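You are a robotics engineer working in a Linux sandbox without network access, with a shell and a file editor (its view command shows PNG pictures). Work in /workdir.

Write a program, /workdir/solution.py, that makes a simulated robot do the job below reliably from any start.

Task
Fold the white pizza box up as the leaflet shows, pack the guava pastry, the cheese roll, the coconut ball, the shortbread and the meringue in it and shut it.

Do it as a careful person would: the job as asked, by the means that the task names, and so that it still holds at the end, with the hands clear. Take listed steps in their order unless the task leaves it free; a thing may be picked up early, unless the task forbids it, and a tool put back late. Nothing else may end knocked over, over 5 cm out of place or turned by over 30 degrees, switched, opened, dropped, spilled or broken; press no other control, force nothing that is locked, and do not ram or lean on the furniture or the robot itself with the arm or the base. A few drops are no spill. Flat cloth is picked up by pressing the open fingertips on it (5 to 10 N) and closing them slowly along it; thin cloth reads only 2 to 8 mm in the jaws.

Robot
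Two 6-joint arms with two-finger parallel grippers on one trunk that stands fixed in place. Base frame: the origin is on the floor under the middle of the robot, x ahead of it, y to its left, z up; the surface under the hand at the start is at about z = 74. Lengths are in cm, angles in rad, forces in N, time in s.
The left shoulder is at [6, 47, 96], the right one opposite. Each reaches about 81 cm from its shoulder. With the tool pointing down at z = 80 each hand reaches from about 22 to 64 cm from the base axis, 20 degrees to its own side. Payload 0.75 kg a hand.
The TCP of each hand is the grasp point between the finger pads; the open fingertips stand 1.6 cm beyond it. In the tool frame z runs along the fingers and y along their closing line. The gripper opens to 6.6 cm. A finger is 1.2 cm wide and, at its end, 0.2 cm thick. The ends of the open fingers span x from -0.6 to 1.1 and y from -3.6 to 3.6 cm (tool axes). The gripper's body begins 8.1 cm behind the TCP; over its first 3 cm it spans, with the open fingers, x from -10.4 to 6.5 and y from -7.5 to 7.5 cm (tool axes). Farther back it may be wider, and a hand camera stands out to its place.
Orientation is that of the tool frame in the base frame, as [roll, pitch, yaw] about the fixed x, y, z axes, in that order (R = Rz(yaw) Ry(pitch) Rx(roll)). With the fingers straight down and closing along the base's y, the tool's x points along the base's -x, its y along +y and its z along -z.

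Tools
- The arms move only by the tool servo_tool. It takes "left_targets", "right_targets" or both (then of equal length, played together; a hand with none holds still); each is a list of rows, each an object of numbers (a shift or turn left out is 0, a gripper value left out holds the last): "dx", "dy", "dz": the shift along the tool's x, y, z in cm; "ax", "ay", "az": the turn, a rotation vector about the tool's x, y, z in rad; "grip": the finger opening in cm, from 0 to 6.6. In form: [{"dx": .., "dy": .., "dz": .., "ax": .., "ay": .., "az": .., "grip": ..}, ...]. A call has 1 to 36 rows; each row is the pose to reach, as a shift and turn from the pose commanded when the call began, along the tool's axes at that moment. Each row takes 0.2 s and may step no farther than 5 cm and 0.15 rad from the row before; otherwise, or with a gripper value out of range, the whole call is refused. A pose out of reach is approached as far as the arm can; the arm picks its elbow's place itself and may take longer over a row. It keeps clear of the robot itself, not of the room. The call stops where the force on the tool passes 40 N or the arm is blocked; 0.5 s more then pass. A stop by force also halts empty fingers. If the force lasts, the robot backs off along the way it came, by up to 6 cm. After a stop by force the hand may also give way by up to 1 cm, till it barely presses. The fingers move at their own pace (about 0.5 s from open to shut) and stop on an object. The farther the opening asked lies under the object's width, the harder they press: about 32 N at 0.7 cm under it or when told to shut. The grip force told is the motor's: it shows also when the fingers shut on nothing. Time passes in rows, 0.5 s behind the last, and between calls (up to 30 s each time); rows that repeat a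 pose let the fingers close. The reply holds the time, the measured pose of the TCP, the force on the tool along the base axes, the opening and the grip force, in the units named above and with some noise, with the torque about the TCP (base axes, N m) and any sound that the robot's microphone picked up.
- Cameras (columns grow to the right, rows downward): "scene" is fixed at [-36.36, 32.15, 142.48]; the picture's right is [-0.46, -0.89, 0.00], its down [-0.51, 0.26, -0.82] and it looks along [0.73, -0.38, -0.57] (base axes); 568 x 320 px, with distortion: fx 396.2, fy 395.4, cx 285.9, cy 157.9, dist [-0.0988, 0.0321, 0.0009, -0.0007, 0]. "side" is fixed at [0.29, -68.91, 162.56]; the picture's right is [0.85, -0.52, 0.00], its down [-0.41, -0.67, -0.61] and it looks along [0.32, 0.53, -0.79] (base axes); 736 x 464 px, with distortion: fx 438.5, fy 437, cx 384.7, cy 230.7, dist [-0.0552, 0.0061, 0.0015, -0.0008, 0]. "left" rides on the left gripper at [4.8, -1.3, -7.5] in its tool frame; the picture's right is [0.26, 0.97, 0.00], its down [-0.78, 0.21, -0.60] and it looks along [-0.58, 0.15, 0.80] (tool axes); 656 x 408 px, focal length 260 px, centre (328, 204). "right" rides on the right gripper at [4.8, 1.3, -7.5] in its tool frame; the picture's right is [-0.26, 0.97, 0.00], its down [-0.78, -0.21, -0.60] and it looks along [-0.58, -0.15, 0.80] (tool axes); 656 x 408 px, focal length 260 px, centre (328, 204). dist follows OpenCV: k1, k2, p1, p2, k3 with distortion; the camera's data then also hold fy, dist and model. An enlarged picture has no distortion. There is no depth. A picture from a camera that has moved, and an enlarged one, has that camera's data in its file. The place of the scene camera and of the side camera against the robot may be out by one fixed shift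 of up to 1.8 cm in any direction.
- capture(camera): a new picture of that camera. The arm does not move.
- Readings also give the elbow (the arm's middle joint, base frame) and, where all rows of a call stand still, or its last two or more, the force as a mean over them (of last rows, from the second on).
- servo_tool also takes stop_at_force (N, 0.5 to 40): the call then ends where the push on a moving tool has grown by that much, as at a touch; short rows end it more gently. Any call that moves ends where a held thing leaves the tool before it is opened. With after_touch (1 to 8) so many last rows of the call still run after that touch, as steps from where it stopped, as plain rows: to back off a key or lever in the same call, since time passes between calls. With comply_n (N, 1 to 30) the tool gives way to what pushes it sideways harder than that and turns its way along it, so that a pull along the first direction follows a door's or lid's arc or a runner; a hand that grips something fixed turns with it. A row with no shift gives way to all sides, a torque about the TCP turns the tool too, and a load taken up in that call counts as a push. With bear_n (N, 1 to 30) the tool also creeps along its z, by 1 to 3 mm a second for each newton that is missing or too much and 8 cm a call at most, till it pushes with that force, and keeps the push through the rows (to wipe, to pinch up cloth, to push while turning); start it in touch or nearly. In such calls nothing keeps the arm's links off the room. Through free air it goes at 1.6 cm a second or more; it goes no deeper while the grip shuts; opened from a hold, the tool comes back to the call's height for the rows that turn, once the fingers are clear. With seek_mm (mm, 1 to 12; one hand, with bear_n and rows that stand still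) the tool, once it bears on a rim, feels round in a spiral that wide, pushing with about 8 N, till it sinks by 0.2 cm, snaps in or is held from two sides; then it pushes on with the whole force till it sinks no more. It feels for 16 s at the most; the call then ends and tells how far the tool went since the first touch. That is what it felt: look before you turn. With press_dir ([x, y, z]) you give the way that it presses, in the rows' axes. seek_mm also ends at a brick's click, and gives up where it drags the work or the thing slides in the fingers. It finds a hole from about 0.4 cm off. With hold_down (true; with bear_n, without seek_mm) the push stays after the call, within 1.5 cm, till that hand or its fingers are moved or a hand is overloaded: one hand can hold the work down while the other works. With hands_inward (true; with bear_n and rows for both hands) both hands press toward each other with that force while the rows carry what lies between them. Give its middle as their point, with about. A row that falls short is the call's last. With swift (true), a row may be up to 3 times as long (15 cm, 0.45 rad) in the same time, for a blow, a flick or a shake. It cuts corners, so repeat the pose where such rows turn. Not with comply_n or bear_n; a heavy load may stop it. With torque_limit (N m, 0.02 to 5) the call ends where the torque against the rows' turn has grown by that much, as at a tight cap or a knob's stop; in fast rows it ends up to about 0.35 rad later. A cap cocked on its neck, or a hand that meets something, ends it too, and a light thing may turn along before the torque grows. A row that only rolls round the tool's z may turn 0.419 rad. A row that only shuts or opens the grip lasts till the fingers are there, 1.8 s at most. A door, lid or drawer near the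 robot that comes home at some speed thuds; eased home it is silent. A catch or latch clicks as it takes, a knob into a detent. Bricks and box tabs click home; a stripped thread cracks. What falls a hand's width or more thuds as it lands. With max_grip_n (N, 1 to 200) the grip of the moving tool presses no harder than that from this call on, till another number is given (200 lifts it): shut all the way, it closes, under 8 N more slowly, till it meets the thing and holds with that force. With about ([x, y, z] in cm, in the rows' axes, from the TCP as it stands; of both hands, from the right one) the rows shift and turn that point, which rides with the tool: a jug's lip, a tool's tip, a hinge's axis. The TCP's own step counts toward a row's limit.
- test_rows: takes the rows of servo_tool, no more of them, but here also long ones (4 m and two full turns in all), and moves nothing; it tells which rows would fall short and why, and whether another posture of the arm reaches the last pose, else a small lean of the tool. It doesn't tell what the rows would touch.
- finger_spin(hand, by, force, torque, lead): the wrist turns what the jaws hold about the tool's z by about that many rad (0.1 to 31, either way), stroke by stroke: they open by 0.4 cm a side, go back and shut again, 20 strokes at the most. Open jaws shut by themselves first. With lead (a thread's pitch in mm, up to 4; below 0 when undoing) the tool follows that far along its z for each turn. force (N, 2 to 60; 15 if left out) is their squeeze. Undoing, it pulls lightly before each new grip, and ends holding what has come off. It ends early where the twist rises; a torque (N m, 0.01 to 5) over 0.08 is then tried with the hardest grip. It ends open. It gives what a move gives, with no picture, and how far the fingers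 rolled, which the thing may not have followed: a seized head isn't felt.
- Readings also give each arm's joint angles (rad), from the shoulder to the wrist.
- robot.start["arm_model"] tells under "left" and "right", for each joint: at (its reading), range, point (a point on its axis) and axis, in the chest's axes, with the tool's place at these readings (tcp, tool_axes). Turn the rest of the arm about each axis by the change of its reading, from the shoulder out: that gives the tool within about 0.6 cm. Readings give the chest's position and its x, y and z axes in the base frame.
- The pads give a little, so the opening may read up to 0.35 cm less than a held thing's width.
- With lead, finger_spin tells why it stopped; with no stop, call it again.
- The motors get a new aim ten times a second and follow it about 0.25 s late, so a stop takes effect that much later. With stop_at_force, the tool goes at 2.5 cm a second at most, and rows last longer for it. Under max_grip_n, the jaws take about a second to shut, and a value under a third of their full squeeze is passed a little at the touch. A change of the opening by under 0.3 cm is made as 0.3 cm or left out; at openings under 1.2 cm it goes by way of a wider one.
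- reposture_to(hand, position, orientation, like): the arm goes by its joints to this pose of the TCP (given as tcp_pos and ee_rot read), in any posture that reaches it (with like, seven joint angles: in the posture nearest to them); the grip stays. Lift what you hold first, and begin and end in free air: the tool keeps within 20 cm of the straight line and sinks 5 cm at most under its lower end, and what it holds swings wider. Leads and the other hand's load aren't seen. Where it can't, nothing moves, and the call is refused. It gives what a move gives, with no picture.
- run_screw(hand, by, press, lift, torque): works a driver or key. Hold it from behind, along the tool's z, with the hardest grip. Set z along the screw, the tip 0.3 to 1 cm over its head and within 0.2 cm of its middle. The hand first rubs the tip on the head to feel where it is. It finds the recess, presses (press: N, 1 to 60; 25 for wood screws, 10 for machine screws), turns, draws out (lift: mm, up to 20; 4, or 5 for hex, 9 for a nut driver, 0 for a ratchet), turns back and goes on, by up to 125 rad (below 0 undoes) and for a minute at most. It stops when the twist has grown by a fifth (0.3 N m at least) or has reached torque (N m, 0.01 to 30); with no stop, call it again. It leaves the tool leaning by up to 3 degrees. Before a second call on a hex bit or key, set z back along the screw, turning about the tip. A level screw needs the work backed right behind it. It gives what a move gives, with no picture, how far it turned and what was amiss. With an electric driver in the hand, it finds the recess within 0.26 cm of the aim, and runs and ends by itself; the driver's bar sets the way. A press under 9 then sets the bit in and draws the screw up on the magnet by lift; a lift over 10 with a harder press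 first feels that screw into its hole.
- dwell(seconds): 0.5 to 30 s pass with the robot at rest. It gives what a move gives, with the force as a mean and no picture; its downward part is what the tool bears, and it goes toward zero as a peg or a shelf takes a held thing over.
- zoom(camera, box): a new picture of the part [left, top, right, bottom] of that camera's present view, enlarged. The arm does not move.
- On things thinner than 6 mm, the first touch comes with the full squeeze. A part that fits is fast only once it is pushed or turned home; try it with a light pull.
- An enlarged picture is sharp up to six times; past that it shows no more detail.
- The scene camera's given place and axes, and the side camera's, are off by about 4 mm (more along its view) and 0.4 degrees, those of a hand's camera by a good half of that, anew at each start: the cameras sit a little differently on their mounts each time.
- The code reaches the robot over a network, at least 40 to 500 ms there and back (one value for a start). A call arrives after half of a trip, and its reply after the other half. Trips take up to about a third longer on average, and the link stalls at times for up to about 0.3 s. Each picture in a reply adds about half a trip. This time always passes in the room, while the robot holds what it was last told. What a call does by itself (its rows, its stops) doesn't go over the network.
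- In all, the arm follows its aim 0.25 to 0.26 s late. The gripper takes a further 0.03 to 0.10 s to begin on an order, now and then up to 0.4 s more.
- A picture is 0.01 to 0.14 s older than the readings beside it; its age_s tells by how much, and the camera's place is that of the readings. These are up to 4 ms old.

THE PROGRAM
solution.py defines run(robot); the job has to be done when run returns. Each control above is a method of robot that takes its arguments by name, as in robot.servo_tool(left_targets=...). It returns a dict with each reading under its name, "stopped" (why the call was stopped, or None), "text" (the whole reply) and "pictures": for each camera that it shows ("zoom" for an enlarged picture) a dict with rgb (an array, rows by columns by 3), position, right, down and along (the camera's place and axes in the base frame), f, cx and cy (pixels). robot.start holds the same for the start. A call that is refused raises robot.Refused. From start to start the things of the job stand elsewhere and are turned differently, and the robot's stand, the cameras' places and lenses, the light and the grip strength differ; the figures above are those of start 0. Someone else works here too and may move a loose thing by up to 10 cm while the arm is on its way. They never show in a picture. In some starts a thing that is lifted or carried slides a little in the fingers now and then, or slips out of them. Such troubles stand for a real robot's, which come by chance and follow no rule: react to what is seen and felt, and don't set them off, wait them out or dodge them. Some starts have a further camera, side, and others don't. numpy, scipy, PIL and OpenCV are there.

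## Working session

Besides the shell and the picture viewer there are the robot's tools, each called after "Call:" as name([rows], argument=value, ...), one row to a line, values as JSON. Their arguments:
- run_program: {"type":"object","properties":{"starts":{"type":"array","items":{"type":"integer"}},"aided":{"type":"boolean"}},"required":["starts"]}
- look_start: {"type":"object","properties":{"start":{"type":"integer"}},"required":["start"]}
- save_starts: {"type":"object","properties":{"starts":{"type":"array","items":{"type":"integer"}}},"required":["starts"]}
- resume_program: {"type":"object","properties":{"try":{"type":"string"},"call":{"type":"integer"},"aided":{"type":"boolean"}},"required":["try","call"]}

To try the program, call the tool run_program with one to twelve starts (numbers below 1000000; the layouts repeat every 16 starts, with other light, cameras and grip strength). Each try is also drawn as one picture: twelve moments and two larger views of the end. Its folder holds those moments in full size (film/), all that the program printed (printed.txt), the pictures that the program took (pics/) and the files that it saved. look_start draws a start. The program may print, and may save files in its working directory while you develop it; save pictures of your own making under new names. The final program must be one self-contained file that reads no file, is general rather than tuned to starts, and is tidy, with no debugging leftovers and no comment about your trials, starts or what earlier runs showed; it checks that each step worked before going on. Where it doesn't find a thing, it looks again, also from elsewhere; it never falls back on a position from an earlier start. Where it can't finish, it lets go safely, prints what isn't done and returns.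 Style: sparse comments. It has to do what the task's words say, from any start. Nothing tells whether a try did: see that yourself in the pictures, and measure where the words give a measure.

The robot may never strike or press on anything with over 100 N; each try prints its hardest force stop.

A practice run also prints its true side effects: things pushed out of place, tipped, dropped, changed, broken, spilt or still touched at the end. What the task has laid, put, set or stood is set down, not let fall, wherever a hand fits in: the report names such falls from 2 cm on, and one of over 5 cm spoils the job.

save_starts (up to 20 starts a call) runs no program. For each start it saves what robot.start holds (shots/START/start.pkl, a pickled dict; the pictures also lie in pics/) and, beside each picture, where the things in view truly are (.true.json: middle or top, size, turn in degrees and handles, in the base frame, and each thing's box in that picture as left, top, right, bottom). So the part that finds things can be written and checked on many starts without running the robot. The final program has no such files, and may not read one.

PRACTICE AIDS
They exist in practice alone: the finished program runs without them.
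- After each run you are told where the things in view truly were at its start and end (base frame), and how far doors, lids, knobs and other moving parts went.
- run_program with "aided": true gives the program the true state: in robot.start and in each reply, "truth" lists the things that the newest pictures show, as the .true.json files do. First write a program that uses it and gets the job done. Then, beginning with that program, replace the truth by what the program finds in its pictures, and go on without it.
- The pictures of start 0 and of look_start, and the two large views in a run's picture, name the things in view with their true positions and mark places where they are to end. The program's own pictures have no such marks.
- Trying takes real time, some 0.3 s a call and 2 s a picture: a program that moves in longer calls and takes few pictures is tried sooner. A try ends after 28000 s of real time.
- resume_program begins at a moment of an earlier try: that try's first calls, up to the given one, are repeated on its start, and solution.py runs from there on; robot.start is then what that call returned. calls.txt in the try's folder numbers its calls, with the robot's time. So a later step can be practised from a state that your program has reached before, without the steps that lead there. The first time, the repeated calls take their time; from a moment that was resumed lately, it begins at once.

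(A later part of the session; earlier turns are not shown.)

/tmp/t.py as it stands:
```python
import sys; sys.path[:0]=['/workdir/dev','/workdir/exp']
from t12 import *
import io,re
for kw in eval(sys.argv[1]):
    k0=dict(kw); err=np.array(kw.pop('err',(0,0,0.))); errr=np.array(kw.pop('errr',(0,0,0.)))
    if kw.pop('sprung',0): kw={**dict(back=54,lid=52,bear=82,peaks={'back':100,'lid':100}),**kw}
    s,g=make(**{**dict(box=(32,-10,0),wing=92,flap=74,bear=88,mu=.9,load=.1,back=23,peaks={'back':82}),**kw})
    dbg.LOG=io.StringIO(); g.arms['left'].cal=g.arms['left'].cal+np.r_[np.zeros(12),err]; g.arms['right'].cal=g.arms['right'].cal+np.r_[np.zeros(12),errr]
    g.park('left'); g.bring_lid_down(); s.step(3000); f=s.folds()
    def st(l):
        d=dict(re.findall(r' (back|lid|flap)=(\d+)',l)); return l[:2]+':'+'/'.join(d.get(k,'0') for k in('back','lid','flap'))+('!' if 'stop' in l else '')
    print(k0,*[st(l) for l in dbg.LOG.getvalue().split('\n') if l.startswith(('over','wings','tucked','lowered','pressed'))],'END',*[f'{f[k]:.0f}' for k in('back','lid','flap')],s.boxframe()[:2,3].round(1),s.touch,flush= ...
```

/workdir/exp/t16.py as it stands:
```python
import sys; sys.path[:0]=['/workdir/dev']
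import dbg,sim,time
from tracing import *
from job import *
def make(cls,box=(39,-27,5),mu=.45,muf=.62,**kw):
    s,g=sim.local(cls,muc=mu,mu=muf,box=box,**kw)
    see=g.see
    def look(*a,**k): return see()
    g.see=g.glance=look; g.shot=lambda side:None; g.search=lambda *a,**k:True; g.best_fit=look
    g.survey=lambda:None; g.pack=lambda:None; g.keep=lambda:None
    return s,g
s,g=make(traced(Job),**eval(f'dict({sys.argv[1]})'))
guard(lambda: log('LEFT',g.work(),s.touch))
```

```bash
cd /tmp; grep -n "LOG" /workdir/dev/dbg.py | head -5 | cut -c1-200; (python3 /workdir/exp/t16.py "box=(35,-22,-11)" > o1.txt 2>&1 &) ; python3 t.py "[dict(err=(0,.3,0),errr=(0,0,.3)),dict(err=(0,-.3,.3),errr=(0,.3,-.3)),dict(err=(0.3,.3,-.3),errr=(.3,-.4,0)),dict(sprung=1,muc=.8,err=(0,.3,0),errr=(0,0,.3)),dict(sprung=1,muc=.8,err=(0,-.3,.3),errr=(0,.3,-.3)),dict(sprung=1,muc=.5,err=(0.3,.3,-.3),errr=(.3,-.4,0)),dict(flap=66,wing=86),dict(flap=80,wing=100)]" | cut -c1-330; sleep 75; grep -E "DONE|TROUBLE|LEFT|Error" o1.txt | cut -c1-160
```

```text
16:LOG=None
18:    global LOG
19:    LOG=LOG or open('log.txt','w')
20:    print(*a,file=LOG,flush=True)
{'err': (0, 0.3, 0), 'errr': (0, 0, 0.3)} ov:91/29/74 wi:91/36/74 wi:91/45/74 wi:91/55/74 wi:91/64/74 tu:84/72/84 lo:86/81/85 lo:91/76/90 lo:87/87/91 pr:88/94/86 END 87 94 86 [ 33.  -10.6] {}
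{'err': (0, -0.3, 0.3), 'errr': (0, 0.3, -0.3)} ov:91/27/74 wi:91/33/74 wi:91/43/74 wi:91/52/74 wi:91/61/74 tu:89/63/93 lo:86/80/91 lo:91/76/97 lo:86/85/92 pr:88/94/86 END 87 94 86 [ 32.4 -10.2] {}
{'err': (0.3, 0.3, -0.3), 'errr': (0.3, -0.4, 0)} ov:91/30/74 wi:91/36/74 wi:91/46/74 wi:91/55/74 wi:91/64/74 tu:84/72/83 lo:86/81/83 lo:91/76/88 lo:91/76/89 lo:91/77/84 pr:90/77/72 END 55 53 62 [ 33.7 -10.4] {}
{'sprung': 1, 'muc': 0.8, 'err': (0, 0.3, 0), 'errr': (0, 0, 0.3)} ov:79/59/74 wi:81/60/74 wi:83/62/74 wi:84/68/74 wi:85/72/74 tu:84/72/91 lo:86/84/93 lo:89/85/94 pr:89/93/88 END 88 93 87 [ 32.1 -10.2] {}
{'sprung': 1, 'muc': 0.8, 'err': (0, -0.3, 0.3), 'errr': (0, 0.3, -0.3)} ov:78/57/74 wi:79/57/74 wi:80/61/74 wi:83/60/74 wi:84/63/74 tu:83/64/74 lo:85/74/74 lo:87/75/55 lo:88/74/67 lo:85/77/70 pr:87/88/51 END 45 50 62 [32.2 -9.8] {}
{'sprung': 1, 'muc': 0.5, 'err': (0.3, 0.3, -0.3), 'errr': (0.3, -0.4, 0)} ov:84/58/74 wi:84/58/74 wi:86/60/74 wi:87/64/74 wi:88/67/74 tu:84/70/98 lo:86/83/100 lo:89/83/94 pr:87/94/86 END 87 94 86 [32.  -9.8] {}
{'flap': 66, 'wing': 86} ov:91/29/65 wi:91/35/65 wi:91/44/65 wi:91/54/65 wi:91/63/65 tu:84/71/82 lo:86/81/82 lo:91/76/87 lo:89/84/64 pr:88/91/7 END 52 55 55 [ 33.1 -10.6] {}
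{'flap': 80, 'wing': 100} ov:91/29/80 wi:91/35/80 wi:91/44/80 wi:91/54/80 wi:91/63/80 tu:87/68/91 lo:86/81/91 lo:87/86/92 pr:88/94/86 END 47 54 77 [ 32.1 -10.3] {}
DONE finding the box #0 t0 r (-5.2 9.8 24.5) (-3.9 3.3 24.7) e(0.0 0.0 0.0) F(0 0 0) w6.60/0 box(35.0 -22.0 -11.0 0.0 0.0) 
DONE folding the sides up #60 t196 r (-15.4 -0.0 8.3) (-8.8 -0.0 8.3) e(-0.0 -0.0 0.0) F(8 5 -5) w6.60/0 box(42.4 -29.0 -0.5 0.0 0.0) side+=67 side-=68
DONE folding the ears in #76 t241 r (-8.5 12.5 7.9) (-9.7 6.0 7.3) e(-0.0 0.0 0.0) F(-2 -2 -7) w6.60/0 box(42.8 -28.9 -0.5 0.0 0.0) side+=67 side-=68 fear+=68 f
DONE raising the front wall #121 t394 r (0.2 10.5 10.3) (0.2 3.9 10.3) e(0.0 0.0 -0.0) F(-10 -6 3) w6.60/0 box(42.2 -33.5 1.9 0.0 0.0) front=37 top=65 side+=69 
DONE rolling the front wall in #205 t556 r (-3.0 8.3 17.0) (-3.1 1.7 17.0) e(0.0 -0.0 -0.0) F(9 10 2) w6.60/0 box(35.3 -21.0 -3.0 0.0 0.0) front=89 top=93 inner
DONE creasing the wings and the flap #294 t878 r (-4.4 -6.9 7.3) (-8.2 -12.3 7.9) e(0.0 -0.0 0.0) F(-3 -0 -7) w6.60/0 box(44.6 -24.8 5.6 0.0 0.0) front=89 top=9
DONE raising the lid #309 t922 r (-2.0 -2.7 27.0) (-2.0 -9.3 27.0) e(0.0 -0.0 0.0) F(9 10 6) w6.60/0 box(32.0 -9.6 0.0 0.0 0.0) front=89 top=96 inner=83 back=25
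DONE packing the pastries #309 t922 r (-2.0 -2.7 27.0) (-2.0 -9.3 27.0) e(0.0 -0.0 0.0) F(9 10 6) w6.60/0 box(32.0 -9.6 0.0 0.0 0.0) front=89 top=96 inner=83 ba
```

```bash
cd /workdir; grep -E "DONE|TROUBLE|LEFT|Error" /tmp/o1.txt | tail -3 | cut -c1-260; rm -rf bak/dev_1800; cp -r dev bak/dev_1800; cat solution.py
```

```text
DONE packing the pastries #309 t922 r (-2.0 -2.7 27.0) (-2.0 -9.3 27.0) e(0.0 -0.0 0.0) F(9 10 6) w6.60/0 box(32.0 -9.6 0.0 0.0 0.0) front=89 top=96 inner=83 back=25 flap=69 side+=89 side-=89 fear+=89 fear-=89 bear+=89 bear-=90 wing+=94 wing-=92
DONE shutting the lid #364 t1053 r (-6.2 3.2 27.0) (-6.1 -3.4 27.0) e(0.1 0.0 0.0) F(-11 -27 -12) w6.60/0 box(35.2 -1.5 -4.6 0.0 0.0) front=89 top=97 inner=82 back=87 lid=94 flap=86 side+=90 side-=90 fear+=89 fear-=89 bear+=89 bear-=89 wing+=93 wing-=92
LEFT [] {('rightcam', 'flap'): np.float64(49.8), ('rightpalm', 'flap'): np.float64(25.4), ('leftcam', 'front'): np.float64(24.8)}
import sys; sys.path[:0]=['/workdir/dev','/workdir/exp']
from tracing import *
from job import *
def run(robot):
    g=traced(Job)(Counted(robot))
    guard(lambda: log('LEFT',g.work()))
```

Call:
run_program(starts=[64,65,67,68,70,72,73,74,75,76,77,79], aided=true)

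```text
start 64: the program ran to its end; ended at 1225 s after 445 calls; force stops 0; side effects: none; picture: runs/058_start64/film.png
truly, at the start (base frame, cm): white pizza box middle [34.7, -21.6, 74.1], turned 157.0 degrees; guava pastry middle [41.7, 31.8, 75.4], turned 167.0 degrees; white pizza box inside top [34.6, -21.8, 74.3], turned 157.0 degrees; cheese roll middle [33.4, 33.5, 75.5], turned 167.0 degrees; coconut ball middle [39.1, 23.5, 75.8], turned 162.0 degrees; shortbread middle [30.2, 23.1, 75.3], turned 162.0 degrees; meringue middle [36.6, 15.2, 75.9], turned 164.0 degrees; white pizza box wall top middle [40.6, -8.0, 74.1], turned to -0.0 degrees (shut 90.0, open 0.0); white pizza box inner wall middle [41.7, -5.6, 74.1], turned to 0.0 degrees (shut 90.0, open 0.0); white pizza box front wall middle [39.5, -10.5, 74.1], turned to -0.0 degrees (shut 90.0, open 0.0); white pizza box right front ear middle [27.1, -5.0, 74.1], turned to -0.0 degrees (shut 90.0, open 0.0); white pizza box right side middle [22.3, -16.2, 74.1], turned to 0.0 degrees (shut 90.0, open 0.0); white pizza box left front ear middle [52.0, -15.8, 74.1], turned to -0.0 degrees (shut 90.0, open 0.0); baking sheet middle [35.1, 24.7, 74.4], turned 163.0 degrees; white pizza box left side middle [47.1, -27.0, 74.1], turned to 0.0 degrees (shut 90.0, open 0.0); leaflet middle [67.2, -11.3, 87.3], turned -77.0 degrees
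truly, at the end (base frame, cm): white pizza box middle [32.4, -9.4, 74.1], turned -180.0 degrees; guava pastry middle [31.0, -12.6, 75.3], turned -165.0 degrees; white pizza box inside top [32.4, -9.6, 74.3], turned -180.0 degrees; cheese roll middle [25.8, -5.4, 75.4], turned 89.0 degrees; coconut ball middle [38.6, -11.9, 75.7], turned 166.0 degrees; shortbread middle [32.4, -6.3, 75.2], turned 165.0 degrees; meringue middle [38.2, -7.0, 75.8], turned 168.0 degrees; baking sheet middle [35.2, 24.7, 74.4], turned 163.0 degrees; white pizza box wall top middle [32.3, -0.1, 78.9], turned to 94.9 degrees (shut 90.0, open 0.0); white pizza box front wall middle [32.3, 0.2, 76.6], turned to 89.4 degrees (shut 90.0, open 0.0); white pizza box inner wall middle [32.3, -0.5, 76.5], turned to 84.2 degrees (shut 90.0, open 0.0); white pizza box right front ear middle [24.1, -0.1, 76.6], turned to 89.6 degrees (shut 90.0, open 0.0); white pizza box lid flap middle [32.3, -0.9, 76.5], turned to 86.6 degrees (shut 90.0, open 0.0); white pizza box left front ear middle [40.6, -0.1, 76.6], turned to 89.6 degrees (shut 90.0, open 0.0); white pizza box back wall middle [32.4, -19.2, 76.6], turned to 88.1 degrees (shut 90.0, open 0.0); white pizza box right back ear middle [24.0, -18.8, 76.6], turned to 89.5 degrees (shut 90.0, open 0.0)
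truly, parts that move: white pizza box wall top turns from 90 (shut) to 0 (open) degrees: -0 at the start, -0 to 151.3 on the way, 94.9 at the end; white pizza box inner wall turns from 90 (shut) to 0 (open) degrees: 0 at the start, -0.7 to 109.4 on the way, 84.2 at the end; white pizza box front wall turns from 90 (shut) to 0 (open) degrees: -0 at the start, -0.3 to 92.2 on the way, 89.4 at the end; white pizza box right front ear turns from 90 (shut) to 0 (open) degrees: -0 at the start, -16.9 to 126.3 on the way, 89.6 at the end; white pizza box right side turns from 90 (shut) to 0 (open) degrees: 0 at the start, 0 to 142.1 on the way, 89.8 at the end; white pizza box left front ear turns from 90 (shut) to 0 (open) degrees: -0 at the start, -19.4 to 119.6 on the way, 89.6 at the end; white pizza box left side turns from 90 (shut) to 0 (open) degrees: 0 at the start, 0 to 143.2 on the way, 89.8 at the end; white pizza box back wall turns from 90 (shut) to 0 (open) degrees: -0 at the start, -0.4 to 88.1 on the way, 88.1 at the end

start 65: the program ran to its end; ended at 1230 s after 540 calls; force stops 1, the hardest at 40 N; side effects: none; picture: runs/058_start65/film.png
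truly, at the start (base frame, cm): white pizza box middle [35.5, -13.8, 74.1], turned 169.0 degrees; guava pastry middle [63.7, 12.5, 75.4], turned 73.0 degrees; white pizza box inside top [35.5, -14.0, 74.3], turned 169.0 degrees; cheese roll middle [65.9, 20.6, 75.5], turned 73.0 degrees; coconut ball middle [55.6, 15.6, 75.8], turned 69.0 degrees; shortbread middle [55.8, 24.5, 75.3], turned 68.0 degrees; meringue middle [47.5, 18.7, 75.9], turned 70.0 degrees; white pizza box front wall middle [37.9, -2.0, 74.1], turned to -0.0 degrees (shut 90.0, open 0.0); white pizza box wall top middle [38.4, 0.7, 74.1], turned to -0.0 degrees (shut 90.0, open 0.0); white pizza box inner wall middle [38.9, 3.4, 74.1], turned to 0.0 degrees (shut 90.0, open 0.0); white pizza box right side middle [22.2, -11.2, 74.1], turned to 0.0 degrees (shut 90.0, open 0.0); white pizza box right front ear middle [24.6, 0.8, 74.1], turned to -0.0 degrees (shut 90.0, open 0.0); white pizza box left side middle [48.8, -16.5, 74.1], turned to 0.0 degrees (shut 90.0, open 0.0); baking sheet middle [57.1, 19.5, 74.4], turned 69.0 degrees; white pizza box back wall middle [33.2, -25.7, 74.1], turned to -0.0 degrees (shut 90.0, open 0.0); white pizza box left front ear middle [51.2, -4.4, 74.1], turned to -0.0 degrees (shut 90.0, open 0.0)
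truly, at the end (base frame, cm): white pizza box middle [32.7, -8.4, 74.2], turned 179.0 degrees; guava pastry middle [32.5, -11.9, 75.4], turned -1.0 degrees; white pizza box inside top [32.7, -8.5, 74.3], turned 179.0 degrees; cheese roll middle [32.7, -4.8, 75.4], turned 0.0 degrees; coconut ball middle [26.5, -11.2, 75.7], turned 57.0 degrees; shortbread middle [26.3, -6.3, 75.2], turned 67.0 degrees; meringue middle [38.2, -3.4, 75.8], turned 64.0 degrees; white pizza box lid flap middle [32.6, -14.6, 97.2], turned to -6.6 degrees (shut 90.0, open 0.0); white pizza box lid middle [32.5, -18.0, 86.7], turned to 55.9 degrees (shut 90.0, open 0.0); white pizza box wall top middle [32.9, 1.0, 78.9], turned to 95.0 degrees (shut 90.0, open 0.0); white pizza box front wall middle [32.9, 1.3, 76.6], turned to 89.4 degrees (shut 90.0, open 0.0); white pizza box inner wall middle [32.9, 0.6, 76.5], turned to 84.1 degrees (shut 90.0, open 0.0); white pizza box right front ear middle [24.6, 1.1, 76.6], turned to 89.6 degrees (shut 90.0, open 0.0); white pizza box right lid wing middle [21.9, -15.9, 86.4], turned to 90.8 degrees (shut 90.0, open 0.0); white pizza box left front ear middle [41.1, 0.8, 76.6], turned to 89.6 degrees (shut 90.0, open 0.0); white pizza box left lid wing middle [43.2, -16.2, 86.4], turned to 91.4 degrees (shut 90.0, open 0.0)
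truly, parts that move: white pizza box front wall turns from 90 (shut) to 0 (open) degrees: -0 at the start, -0.2 to 92.2 on the way, 89.4 at the end; white pizza box wall top turns from 90 (shut) to 0 (open) degrees: -0 at the start, -0 to 153 on the way, 95 at the end; white pizza box inner wall turns from 90 (shut) to 0 (open) degrees: 0 at the start, -0.5 to 97.9 on the way, 84.1 at the end; white pizza box right side turns from 90 (shut) to 0 (open) degrees: 0 at the start, 0 to 142 on the way, 89.8 at the end; white pizza box right front ear turns from 90 (shut) to 0 (open) degrees: -0 at the start, -16.3 to 128.6 on the way, 89.6 at the end; white pizza box left side turns from 90 (shut) to 0 (open) degrees: 0 at the start, 0 to 143.7 on the way, 89.8 at the end; white pizza box back wall turns from 90 (shut) to 0 (open) degrees: -0 at the start, -0.5 to 87.3 on the way, 53 at the end; white pizza box left front ear turns from 90 (shut) to 0 (open) degrees: -0 at the start, -20.3 to 122 on the way, 89.6 at the end

start 67: the program ran to its end; ended at 1303 s after 554 calls; force stops 1, the hardest at 40 N; side effects: none; picture: runs/058_start67/film.png
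truly, at the start (base frame, cm): white pizza box middle [34.3, -25.3, 74.1], turned -166.0 degrees; guava pastry middle [36.3, 13.4, 75.4], turned -40.0 degrees; white pizza box inside top [34.3, -25.4, 74.3], turned -166.0 degrees; cheese roll middle [42.9, 8.1, 75.5], turned -40.0 degrees; coconut ball middle [42.4, 19.6, 75.8], turned -45.0 degrees; shortbread middle [50.5, 15.9, 75.3], turned -45.0 degrees; meringue middle [48.4, 25.8, 75.9], turned -43.0 degrees; white pizza box front wall middle [31.4, -13.5, 74.1], turned to -0.0 degrees (shut 90.0, open 0.0); white pizza box wall top middle [30.7, -10.9, 74.1], turned to -0.0 degrees (shut 90.0, open 0.0); white pizza box inner wall middle [30.1, -8.3, 74.1], turned to 0.0 degrees (shut 90.0, open 0.0); white pizza box left front ear middle [44.5, -10.1, 74.1], turned to -0.0 degrees (shut 90.0, open 0.0); baking sheet middle [45.4, 16.7, 74.4], turned -44.0 degrees; white pizza box right front ear middle [18.2, -16.6, 74.1], turned to -0.0 degrees (shut 90.0, open 0.0); white pizza box left side middle [47.4, -22.0, 74.1], turned to 0.0 degrees (shut 90.0, open 0.0); white pizza box right side middle [21.1, -28.5, 74.1], turned to 0.0 degrees (shut 90.0, open 0.0); white pizza box back wall middle [37.2, -37.0, 74.1], turned to -0.0 degrees (shut 90.0, open 0.0)
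truly, at the end (base frame, cm): white pizza box middle [32.9, -10.2, 74.1], turned -179.0 degrees; guava pastry middle [32.5, -13.8, 75.3], turned -74.0 degrees; coconut ball middle [26.6, -14.3, 75.7], turned -50.0 degrees; shortbread middle [32.9, -7.6, 75.2], turned -48.0 degrees; meringue middle [39.3, -7.6, 75.8], turned -48.0 degrees; white pizza box lid flap middle [33.0, -15.5, 97.0], turned to -6.8 degrees (shut 90.0, open 0.0); white pizza box lid middle [33.1, -19.3, 86.5], turned to 57.9 degrees (shut 90.0, open 0.0); baking sheet middle [45.4, 16.7, 74.4], turned -44.0 degrees; white pizza box right lid wing middle [22.4, -17.7, 86.2], turned to 91.2 degrees (shut 90.0, open 0.0); white pizza box wall top middle [32.7, -0.8, 78.9], turned to 93.0 degrees (shut 90.0, open 0.0); white pizza box left lid wing middle [43.7, -17.2, 86.2], turned to 91.8 degrees (shut 90.0, open 0.0); white pizza box back wall middle [33.2, -21.3, 76.1], turned to 53.5 degrees (shut 90.0, open 0.0); white pizza box front wall middle [32.7, -0.5, 76.6], turned to 89.4 degrees (shut 90.0, open 0.0); white pizza box inner wall middle [32.7, -1.2, 76.6], turned to 86.1 degrees (shut 90.0, open 0.0); white pizza box right back ear middle [24.7, -19.7, 76.6], turned to 88.6 degrees (shut 90.0, open 0.0); white pizza box left front ear middle [41.0, -0.7, 76.6], turned to 89.6 degrees (shut 90.0, open 0.0)
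truly, parts that move: white pizza box front wall turns from 90 (shut) to 0 (open) degrees: -0 at the start, -0.2 to 92.4 on the way, 89.4 at the end; white pizza box wall top turns from 90 (shut) to 0 (open) degrees: -0 at the start, -0 to 150.1 on the way, 93 at the end; white pizza box inner wall turns from 90 (shut) to 0 (open) degrees: 0 at the start, -0.4 to 109 on the way, 86.1 at the end; white pizza box left front ear turns from 90 (shut) to 0 (open) degrees: -0 at the start, -27.9 to 120.8 on the way, 89.6 at the end; white pizza box right front ear turns from 90 (shut) to 0 (open) degrees: -0 at the start, -18.2 to 128.5 on the way, 89.6 at the end; white pizza box left side turns from 90 (shut) to 0 (open) degrees: 0 at the start, 0 to 146.9 on the way, 89.6 at the end; white pizza box right side turns from 90 (shut) to 0 (open) degrees: 0 at the start, 0 to 142.9 on the way, 89.6 at the end; white pizza box back wall turns from 90 (shut) to 0 (open) degrees: -0 at the start, -0.3 to 88 on the way, 53.5 at the end
shutting the lid: the lid does not stay shut
shutting the lid: the box is not to be seen
shutting the lid: the box is not to be seen

start 68: the program ran to its end; ended at 1061 s after 419 calls; force stops 0; side effects: none; picture: runs/058_start68/film.png
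truly, at the start (base frame, cm): white pizza box middle [43.6, -21.5, 74.1], turned 156.0 degrees; guava pastry middle [42.4, 24.2, 75.4], turned -165.0 degrees; white pizza box inside top [43.5, -21.7, 74.3], turned 156.0 degrees; cheese roll middle [34.3, 21.8, 75.5], turned -165.0 degrees; coconut ball middle [44.0, 15.6, 75.8], turned -170.0 degrees; shortbread middle [36.3, 11.1, 75.3], turned -171.0 degrees; meringue middle [45.5, 7.0, 75.9], turned -168.0 degrees; white pizza box right side middle [31.2, -16.0, 74.1], turned to 0.0 degrees (shut 90.0, open 0.0); white pizza box right front ear middle [36.1, -4.8, 74.1], turned to -0.0 degrees (shut 90.0, open 0.0); white pizza box front wall middle [48.5, -10.4, 74.1], turned to -0.0 degrees (shut 90.0, open 0.0); baking sheet middle [39.9, 14.8, 74.4], turned -170.0 degrees; white pizza box wall top middle [49.6, -7.9, 74.1], turned to -0.0 degrees (shut 90.0, open 0.0); white pizza box inner wall middle [50.7, -5.5, 74.1], turned to 0.0 degrees (shut 90.0, open 0.0); white pizza box right back ear middle [26.4, -27.0, 74.1], turned to 0.0 degrees (shut 90.0, open 0.0); white pizza box back wall middle [38.7, -32.6, 74.1], turned to -0.0 degrees (shut 90.0, open 0.0); white pizza box left side middle [56.0, -27.0, 74.1], turned to 0.0 degrees (shut 90.0, open 0.0)
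truly, at the end (base frame, cm): white pizza box middle [32.4, -12.2, 74.1], turned -178.0 degrees; guava pastry middle [32.9, -16.1, 75.3], turned -163.0 degrees; white pizza box inside top [32.4, -12.3, 74.3], turned -178.0 degrees; cheese roll middle [26.8, -8.1, 75.4], turned -178.0 degrees; coconut ball middle [39.1, -9.2, 75.7], turned -171.0 degrees; shortbread middle [32.8, -8.2, 75.2], turned -166.0 degrees; meringue middle [26.0, -16.7, 75.8], turned -71.0 degrees; baking sheet middle [39.3, 15.7, 74.4], turned -172.0 degrees; white pizza box back wall middle [32.7, -21.9, 76.6], turned to 87.8 degrees (shut 90.0, open 0.0); white pizza box right back ear middle [24.2, -21.7, 76.6], turned to 89.7 degrees (shut 90.0, open 0.0); white pizza box wall top middle [32.2, -2.8, 79.0], turned to 83.3 degrees (shut 90.0, open 0.0); white pizza box left back ear middle [41.2, -21.2, 76.6], turned to 89.7 degrees (shut 90.0, open 0.0); white pizza box front wall middle [32.2, -2.5, 76.6], turned to 89.4 degrees (shut 90.0, open 0.0); white pizza box inner wall middle [32.2, -3.2, 76.7], turned to 95.8 degrees (shut 90.0, open 0.0); white pizza box right front ear middle [23.9, -3.1, 76.6], turned to 89.6 degrees (shut 90.0, open 0.0); white pizza box lid flap middle [32.2, -3.6, 76.3], turned to 85.6 degrees (shut 90.0, open 0.0)
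truly, parts that move: white pizza box right side turns from 90 (shut) to 0 (open) degrees: 0 at the start, 0 to 141.5 on the way, 89.5 at the end; white pizza box right front ear turns from 90 (shut) to 0 (open) degrees: -0 at the start, -14.5 to 132.5 on the way, 89.6 at the end; white pizza box front wall turns from 90 (shut) to 0 (open) degrees: -0 at the start, -0.2 to 91.9 on the way, 89.4 at the end; white pizza box wall top turns from 90 (shut) to 0 (open) degrees: -0 at the start, -0 to 151.7 on the way, 83.3 at the end; white pizza box inner wall turns from 90 (shut) to 0 (open) degrees: 0 at the start, -0.2 to 107.7 on the way, 95.8 at the end; white pizza box right back ear turns from 90 (shut) to 0 (open) degrees: 0 at the start, -14.5 to 172 on the way, 89.7 at the end; white pizza box back wall turns from 90 (shut) to 0 (open) degrees: -0 at the start, -0.2 to 87.8 on the way, 87.8 at the end; white pizza box left side turns from 90 (shut) to 0 (open) degrees: 0 at the start, 0 to 142.4 on the way, 89.5 at the end

start 70: the program ran to its end; ended at 1407 s after 595 calls; force stops 0; side effects: none; picture: runs/058_start70/film.png
truly, at the start (base frame, cm): white pizza box middle [39.6, -26.8, 74.1], turned -178.0 degrees; guava pastry middle [58.7, 1.4, 75.4], turned 97.0 degrees; white pizza box inside top [39.6, -27.0, 74.3], turned -178.0 degrees; cheese roll middle [57.5, 9.8, 75.5], turned 97.0 degrees; coconut ball middle [50.1, 1.1, 75.8], turned 92.0 degrees; shortbread middle [46.7, 9.3, 75.3], turned 92.0 degrees; meringue middle [41.4, 0.7, 75.9], turned 94.0 degrees; white pizza box back wall middle [40.1, -38.9, 74.1], turned to -0.0 degrees (shut 90.0, open 0.0); white pizza box left side middle [53.2, -26.2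, 74.1], turned to 0.0 degrees (shut 90.0, open 0.0); white pizza box front wall middle [39.1, -14.7, 74.1], turned to -0.0 degrees (shut 90.0, open 0.0); white pizza box left back ear middle [53.7, -38.2, 74.1], turned to 0.0 degrees (shut 90.0, open 0.0); white pizza box right side middle [26.1, -27.4, 74.1], turned to 0.0 degrees (shut 90.0, open 0.0); white pizza box wall top middle [39.0, -12.0, 74.1], turned to -0.0 degrees (shut 90.0, open 0.0); white pizza box right back ear middle [26.6, -39.4, 74.1], turned to 0.0 degrees (shut 90.0, open 0.0); white pizza box left front ear middle [52.7, -14.0, 74.1], turned to -0.0 degrees (shut 90.0, open 0.0); cage roof middle [53.0, 78.0, 78.3], turned -90.0 degrees
truly, at the end (base frame, cm): white pizza box middle [32.8, -15.3, 74.1], turned 180.0 degrees; guava pastry middle [28.5, -19.5, 75.3], turned 90.0 degrees; white pizza box inside top [32.8, -15.4, 74.3], turned 180.0 degrees; cheese roll middle [32.6, -11.7, 75.4], turned 0.0 degrees; coconut ball middle [26.4, -11.8, 75.7], turned 46.0 degrees; shortbread middle [39.2, -18.9, 75.2], turned 17.0 degrees; meringue middle [39.2, -12.1, 75.8], turned 62.0 degrees; white pizza box back wall middle [32.8, -25.0, 76.6], turned to 87.9 degrees (shut 90.0, open 0.0); white pizza box right back ear middle [24.3, -24.5, 76.6], turned to 90.1 degrees (shut 90.0, open 0.0); white pizza box left back ear middle [41.3, -24.6, 76.6], turned to 90.1 degrees (shut 90.0, open 0.0); white pizza box lid middle [32.8, -15.9, 78.6], turned to 94.1 degrees (shut 90.0, open 0.0); baking sheet middle [49.9, 5.3, 74.4], turned 92.0 degrees; white pizza box wall top middle [32.9, -5.9, 79.0], turned to 84.2 degrees (shut 90.0, open 0.0); white pizza box front wall middle [32.9, -5.6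, 76.6], turned to 89.4 degrees (shut 90.0, open 0.0); white pizza box right lid wing middle [22.3, -15.6, 76.7], turned to 93.6 degrees (shut 90.0, open 0.0); white pizza box right front ear middle [24.6, -5.9, 76.6], turned to 89.6 degrees (shut 90.0, open 0.0)
truly, parts that move: white pizza box back wall turns from 90 (shut) to 0 (open) degrees: -0 at the start, -0.4 to 87.9 on the way, 87.9 at the end; white pizza box left side turns from 90 (shut) to 0 (open) degrees: 0 at the start, 0 to 128.9 on the way, 89.5 at the end; white pizza box front wall turns from 90 (shut) to 0 (open) degrees: -0 at the start, -0.2 to 94.7 on the way, 89.4 at the end; white pizza box left back ear turns from 90 (shut) to 0 (open) degrees: 0 at the start, 0 to 171.1 on the way, 90.1 at the end; white pizza box right side turns from 90 (shut) to 0 (open) degrees: 0 at the start, 0 to 143 on the way, 89.6 at the end; white pizza box wall top turns from 90 (shut) to 0 (open) degrees: -0 at the start, -0 to 149.4 on the way, 84.2 at the end; white pizza box right back ear turns from 90 (shut) to 0 (open) degrees: 0 at the start, -18.4 to 172 on the way, 90.1 at the end; white pizza box left front ear turns from 90 (shut) to 0 (open) degrees: -0 at the start, -0 to 134.1 on the way, 89.6 at the end

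start 72: the program ran to its end; ended at 1235 s after 451 calls; force stops 0; side effects: none; picture: runs/058_start72/film.png
truly, at the start (base frame, cm): white pizza box middle [43.4, -13.2, 74.1], turned -178.0 degrees; guava pastry middle [43.5, 31.8, 75.4], turned 164.0 degrees; white pizza box inside top [43.4, -13.4, 74.3], turned -178.0 degrees; cheese roll middle [35.3, 33.9, 75.5], turned 164.0 degrees; coconut ball middle [40.5, 23.6, 75.8], turned 159.0 degrees; shortbread middle [31.5, 23.7, 75.3], turned 159.0 degrees; meringue middle [37.4, 15.5, 75.9], turned 161.0 degrees; baking sheet middle [36.5, 25.1, 74.4], turned 159.0 degrees; white pizza box right front ear middle [29.4, -1.5, 74.1], turned to -0.0 degrees (shut 90.0, open 0.0); white pizza box front wall middle [43.0, -1.2, 74.1], turned to -0.0 degrees (shut 90.0, open 0.0); white pizza box right side middle [29.9, -13.7, 74.1], turned to 0.0 degrees (shut 90.0, open 0.0); white pizza box wall top middle [42.9, 1.6, 74.1], turned to -0.0 degrees (shut 90.0, open 0.0); white pizza box inner wall middle [42.8, 4.3, 74.1], turned to 0.0 degrees (shut 90.0, open 0.0); white pizza box right back ear middle [30.3, -25.7, 74.1], turned to 0.0 degrees (shut 90.0, open 0.0); white pizza box back wall middle [43.9, -25.3, 74.1], turned to -0.0 degrees (shut 90.0, open 0.0); white pizza box left front ear middle [56.5, -0.5, 74.1], turned to -0.0 degrees (shut 90.0, open 0.0)
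truly, at the end (base frame, cm): white pizza box middle [31.9, -9.2, 74.1], turned -178.0 degrees; guava pastry middle [25.4, -6.1, 75.3], turned -178.0 degrees; white pizza box inside top [31.9, -9.4, 74.3], turned -178.0 degrees; cheese roll middle [31.6, -5.3, 75.4], turned 91.0 degrees; coconut ball middle [37.7, -5.3, 75.7], turned 155.0 degrees; shortbread middle [38.1, -12.8, 75.2], turned 80.0 degrees; meringue middle [31.6, -12.1, 75.8], turned 157.0 degrees; baking sheet middle [36.5, 25.1, 74.4], turned 159.0 degrees; white pizza box wall top middle [31.6, 0.1, 79.0], turned to 82.6 degrees (shut 90.0, open 0.0); white pizza box front wall middle [31.5, 0.5, 76.6], turned to 89.4 degrees (shut 90.0, open 0.0); white pizza box inner wall middle [31.6, -0.2, 76.7], turned to 96.4 degrees (shut 90.0, open 0.0); white pizza box left front ear middle [39.8, 0.4, 76.6], turned to 89.6 degrees (shut 90.0, open 0.0); white pizza box lid flap middle [31.6, -0.7, 76.3], turned to 85.3 degrees (shut 90.0, open 0.0); white pizza box right front ear middle [23.3, -0.1, 76.6], turned to 89.6 degrees (shut 90.0, open 0.0); white pizza box back wall middle [32.2, -19.0, 76.6], turned to 87.6 degrees (shut 90.0, open 0.0); white pizza box right back ear middle [23.7, -18.8, 76.6], turned to 90.5 degrees (shut 90.0, open 0.0)
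truly, parts that move: white pizza box right front ear turns from 90 (shut) to 0 (open) degrees: -0 at the start, -13.4 to 128.1 on the way, 89.6 at the end; white pizza box front wall turns from 90 (shut) to 0 (open) degrees: -0 at the start, -0.2 to 90.6 on the way, 89.4 at the end; white pizza box right side turns from 90 (shut) to 0 (open) degrees: 0 at the start, 0 to 140.5 on the way, 89.6 at the end; white pizza box wall top turns from 90 (shut) to 0 (open) degrees: -0 at the start, -0 to 136.6 on the way, 82.6 at the end; white pizza box inner wall turns from 90 (shut) to 0 (open) degrees: 0 at the start, -1 to 108.5 on the way, 96.4 at the end; white pizza box right back ear turns from 90 (shut) to 0 (open) degrees: 0 at the start, -13.4 to 172 on the way, 90.5 at the end; white pizza box back wall turns from 90 (shut) to 0 (open) degrees: -0 at the start, -0.3 to 87.6 on the way, 87.6 at the end; white pizza box left front ear turns from 90 (shut) to 0 (open) degrees: -0 at the start, -16.1 to 119.1 on the way, 89.6 at the end

start 73: the program ran to its end; ended at 1293 s after 470 calls; force stops 1, the hardest at 40 N; side effects: none; picture: runs/058_start73/film.png
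truly, at the start (base frame, cm): white pizza box middle [30.7, -36.4, 74.1], turned -170.0 degrees; guava pastry middle [37.7, 17.0, 75.4], turned -92.0 degrees; white pizza box inside top [30.7, -36.6, 74.3], turned -170.0 degrees; cheese roll middle [37.7, 8.5, 75.5], turned -92.0 degrees; coconut ball middle [46.4, 16.0, 75.8], turned -97.0 degrees; shortbread middle [48.5, 7.4, 75.3], turned -97.0 degrees; meringue middle [55.1, 15.1, 75.9], turned -95.0 degrees; baking sheet middle [46.0, 11.9, 74.4], turned -96.0 degrees; white pizza box inner wall middle [27.5, -19.2, 74.1], turned to 0.0 degrees (shut 90.0, open 0.0); white pizza box wall top middle [28.0, -21.8, 74.1], turned to -0.0 degrees (shut 90.0, open 0.0); white pizza box front wall middle [28.5, -24.5, 74.1], turned to -0.0 degrees (shut 90.0, open 0.0); white pizza box left front ear middle [41.8, -21.9, 74.1], turned to -0.0 degrees (shut 90.0, open 0.0); white pizza box left side middle [44.0, -34.0, 74.1], turned to 0.0 degrees (shut 90.0, open 0.0); white pizza box right side middle [17.3, -38.9, 74.1], turned to 0.0 degrees (shut 90.0, open 0.0)
truly, at the end (base frame, cm): white pizza box middle [32.2, -10.5, 74.1], turned -176.0 degrees; guava pastry middle [32.5, -14.2, 75.3], turned -86.0 degrees; white pizza box inside top [32.2, -10.6, 74.3], turned -176.0 degrees; cheese roll middle [31.6, -6.7, 75.4], turned -24.0 degrees; coconut ball middle [25.9, -15.2, 75.7], turned -98.0 degrees; shortbread middle [25.2, -8.4, 75.2], turned -94.0 degrees; meringue middle [37.5, -7.0, 75.8], turned -91.0 degrees; baking sheet middle [46.0, 11.9, 74.4], turned -96.0 degrees; white pizza box wall top middle [31.6, -1.1, 78.9], turned to 92.3 degrees (shut 90.0, open 0.0); white pizza box front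 wall middle [31.5, -0.8, 76.6], turned to 89.4 degrees (shut 90.0, open 0.0); white pizza box inner wall middle [31.6, -1.5, 76.6], turned to 86.9 degrees (shut 90.0, open 0.0); white pizza box back wall middle [32.9, -20.2, 76.6], turned to 88.0 degrees (shut 90.0, open 0.0); white pizza box right back ear middle [24.4, -20.3, 76.6], turned to 90.1 degrees (shut 90.0, open 0.0); white pizza box left front ear middle [39.8, -0.6, 76.6], turned to 89.6 degrees (shut 90.0, open 0.0); white pizza box lid flap middle [31.6, -2.0, 76.3], turned to 85.8 degrees (shut 90.0, open 0.0); white pizza box left back ear middle [41.3, -19.2, 76.6], turned to 90.1 degrees (shut 90.0, open 0.0)
truly, parts that move: white pizza box inner wall turns from 90 (shut) to 0 (open) degrees: 0 at the start, -1.5 to 108.2 on the way, 86.9 at the end; white pizza box wall top turns from 90 (shut) to 0 (open) degrees: -0 at the start, -0 to 150.9 on the way, 92.3 at the end; white pizza box front wall turns from 90 (shut) to 0 (open) degrees: -0 at the start, -0.2 to 91.7 on the way, 89.4 at the end; white pizza box left front ear turns from 90 (shut) to 0 (open) degrees: -0 at the start, -27.6 to 121.2 on the way, 89.6 at the end; white pizza box left side turns from 90 (shut) to 0 (open) degrees: 0 at the start, 0 to 146.2 on the way, 89.6 at the end; white pizza box right side turns from 90 (shut) to 0 (open) degrees: 0 at the start, 0 to 142.1 on the way, 89.6 at the end; white pizza box back wall turns from 90 (shut) to 0 (open) degrees: -0 at the start, -0.3 to 88 on the way, 88 at the end; white pizza box left back ear turns from 90 (shut) to 0 (open) degrees: 0 at the start, -27.6 to 172 on the way, 90.1 at the end

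start 74: the program ran to its end; ended at 1086 s after 442 calls; force stops 1, the hardest at 40 N; side effects: none; picture: runs/058_start74/film.png
truly, at the start (base frame, cm): white pizza box middle [42.1, -28.5, 74.1], turned 168.0 degrees; guava pastry middle [54.7, 20.2, 75.4], turned 166.0 degrees; white pizza box inside top [42.0, -28.7, 74.3], turned 168.0 degrees; cheese roll middle [46.4, 22.0, 75.5], turned 166.0 degrees; coconut ball middle [52.0, 11.9, 75.8], turned 161.0 degrees; shortbread middle [43.1, 11.6, 75.3], turned 161.0 degrees; meringue middle [49.3, 3.6, 75.9], turned 163.0 degrees; white pizza box right front ear middle [31.2, -13.8, 74.1], turned to -0.0 degrees (shut 90.0, open 0.0); white pizza box right side middle [28.8, -25.8, 74.1], turned to 0.0 degrees (shut 90.0, open 0.0); white pizza box front wall middle [44.5, -16.7, 74.1], turned to -0.0 degrees (shut 90.0, open 0.0); white pizza box wall top middle [45.0, -14.0, 74.1], turned to -0.0 degrees (shut 90.0, open 0.0); white pizza box inner wall middle [45.6, -11.4, 74.1], turned to 0.0 degrees (shut 90.0, open 0.0); baking sheet middle [48.0, 13.2, 74.4], turned 162.0 degrees; white pizza box right back ear middle [26.4, -37.6, 74.1], turned to 0.0 degrees (shut 90.0, open 0.0); white pizza box left front ear middle [57.8, -19.2, 74.1], turned to -0.0 degrees (shut 90.0, open 0.0); white pizza box back wall middle [39.6, -40.3, 74.1], turned to -0.0 degrees (shut 90.0, open 0.0)
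truly, at the end (base frame, cm): white pizza box middle [32.1, -12.5, 74.1], turned 178.0 degrees; guava pastry middle [38.4, -8.5, 75.3], turned -167.0 degrees; white pizza box inside top [32.1, -12.6, 74.3], turned 178.0 degrees; cheese roll middle [25.7, -8.2, 75.4], turned 87.0 degrees; coconut ball middle [24.9, -15.8, 75.7], turned 159.0 degrees; shortbread middle [31.8, -15.8, 75.2], turned 164.0 degrees; meringue middle [31.8, -9.4, 75.8], turned 161.0 degrees; baking sheet middle [48.0, 13.2, 74.4], turned 162.0 degrees; white pizza box back wall middle [31.8, -22.2, 76.6], turned to 87.5 degrees (shut 90.0, open 0.0); white pizza box wall top middle [32.5, -3.1, 78.9], turned to 94.9 degrees (shut 90.0, open 0.0); white pizza box right back ear middle [23.3, -21.5, 76.6], turned to 89.4 degrees (shut 90.0, open 0.0); white pizza box left back ear middle [40.2, -22.1, 76.5], turned to 89.4 degrees (shut 90.0, open 0.0); white pizza box front wall middle [32.5, -2.8, 76.6], turned to 89.4 degrees (shut 90.0, open 0.0); white pizza box right front ear middle [24.3, -2.8, 76.6], turned to 89.6 degrees (shut 90.0, open 0.0); white pizza box inner wall middle [32.5, -3.5, 76.5], turned to 84.3 degrees (shut 90.0, open 0.0); white pizza box lid flap middle [32.5, -3.9, 76.3], turned to 85.1 degrees (shut 90.0, open 0.0)
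truly, parts that move: white pizza box right front ear turns from 90 (shut) to 0 (open) degrees: -0 at the start, -15.9 to 128 on the way, 89.6 at the end; white pizza box right side turns from 90 (shut) to 0 (open) degrees: 0 at the start, 0 to 141.9 on the way, 89.8 at the end; white pizza box front wall turns from 90 (shut) to 0 (open) degrees: -0 at the start, -1.1 to 92.5 on the way, 89.4 at the end; white pizza box wall top turns from 90 (shut) to 0 (open) degrees: -0 at the start, -0 to 148 on the way, 94.9 at the end; white pizza box inner wall turns from 90 (shut) to 0 (open) degrees: 0 at the start, -0.7 to 109.7 on the way, 84.3 at the end; white pizza box right back ear turns from 90 (shut) to 0 (open) degrees: 0 at the start, -15.8 to 172 on the way, 89.4 at the end; white pizza box left front ear turns from 90 (shut) to 0 (open) degrees: -0 at the start, -16 to 120.8 on the way, 89.6 at the end; white pizza box back wall turns from 90 (shut) to 0 (open) degrees: -0 at the start, -0.5 to 87.5 on the way, 87.5 at the end

start 75: the program ran to its end; ended at 1084 s after 438 calls; force stops 3, the hardest at 40 N; side effects: none; picture: runs/058_start75/film.png
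truly, at the start (base frame, cm): white pizza box middle [42.0, -26.5, 74.1], turned 168.0 degrees; guava pastry middle [40.4, 18.2, 75.4], turned -109.0 degrees; white pizza box inside top [42.0, -26.6, 74.3], turned 168.0 degrees; cheese roll middle [37.8, 10.2, 75.5], turned -109.0 degrees; coconut ball middle [48.4, 14.8, 75.8], turned -114.0 degrees; shortbread middle [47.8, 5.9, 75.3], turned -114.0 degrees; meringue middle [56.3, 11.3, 75.9], turned -112.0 degrees; baking sheet middle [46.7, 10.9, 74.4], turned -113.0 degrees; white pizza box front wall middle [44.5, -14.6, 74.1], turned to -0.0 degrees (shut 90.0, open 0.0); white pizza box right side middle [28.7, -23.8, 74.1], turned to 0.0 degrees (shut 90.0, open 0.0); white pizza box back wall middle [39.6, -38.3, 74.1], turned to -0.0 degrees (shut 90.0, open 0.0); white pizza box wall top middle [45.0, -12.0, 74.1], turned to -0.0 degrees (shut 90.0, open 0.0); white pizza box left side middle [55.3, -29.2, 74.1], turned to 0.0 degrees (shut 90.0, open 0.0); white pizza box inner wall middle [45.5, -9.3, 74.1], turned to 0.0 degrees (shut 90.0, open 0.0); white pizza box right front ear middle [31.2, -11.8, 74.1], turned to -0.0 degrees (shut 90.0, open 0.0); white pizza box right back ear middle [26.3, -35.5, 74.1], turned to 0.0 degrees (shut 90.0, open 0.0)
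truly, at the end (base frame, cm): white pizza box middle [32.5, -10.0, 74.1], turned -179.0 degrees; guava pastry middle [38.1, -5.3, 75.3], turned -89.0 degrees; white pizza box inside top [32.5, -10.2, 74.3], turned -179.0 degrees; cheese roll middle [26.1, -6.1, 75.4], turned -91.0 degrees; coconut ball middle [25.4, -14.0, 75.7], turned -113.0 degrees; shortbread middle [32.4, -14.2, 75.2], turned -119.0 degrees; meringue middle [32.1, -6.9, 75.8], turned -112.0 degrees; baking sheet middle [46.7, 10.9, 74.4], turned -113.0 degrees; white pizza box wall top middle [32.3, -0.6, 79.0], turned to 82.0 degrees (shut 90.0, open 0.0); white pizza box front wall middle [32.3, -0.3, 76.6], turned to 89.5 degrees (shut 90.0, open 0.0); white pizza box inner wall middle [32.3, -1.0, 76.7], turned to 97.0 degrees (shut 90.0, open 0.0); white pizza box right front ear middle [24.1, -0.8, 76.6], turned to 89.6 degrees (shut 90.0, open 0.0); white pizza box lid flap middle [32.4, -1.5, 76.3], turned to 85.7 degrees (shut 90.0, open 0.0); white pizza box left front ear middle [40.6, -0.5, 76.6], turned to 89.6 degrees (shut 90.0, open 0.0); white pizza box back wall middle [32.6, -19.7, 76.6], turned to 88.0 degrees (shut 90.0, open 0.0); white pizza box right back ear middle [24.1, -19.5, 76.6], turned to 89.4 degrees (shut 90.0, open 0.0)
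truly, parts that move: white pizza box front wall turns from 90 (shut) to 0 (open) degrees: -0 at the start, -0.2 to 93.1 on the way, 89.5 at the end; white pizza box right side turns from 90 (shut) to 0 (open) degrees: 0 at the start, 0 to 142.7 on the way, 89.5 at the end; white pizza box back wall turns from 90 (shut) to 0 (open) degrees: -0 at the start, -0.2 to 88 on the way, 88 at the end; white pizza box wall top turns from 90 (shut) to 0 (open) degrees: -0 at the start, -0 to 148.8 on the way, 82 at the end; white pizza box left side turns from 90 (shut) to 0 (open) degrees: 0 at the start, 0 to 142.6 on the way, 89.5 at the end; white pizza box inner wall turns from 90 (shut) to 0 (open) degrees: 0 at the start, -0.3 to 103.2 on the way, 97 at the end; white pizza box right front ear turns from 90 (shut) to 0 (open) degrees: -0 at the start, -17.6 to 125.7 on the way, 89.6 at the end; white pizza box right back ear turns from 90 (shut) to 0 (open) degrees: 0 at the start, -17.6 to 171.9 on the way, 89.4 at the end

start 76: the program ran to its end; ended at 1270 s after 533 calls; force stops 1, the hardest at 40 N; side effects: none; picture: runs/058_start76/film.png
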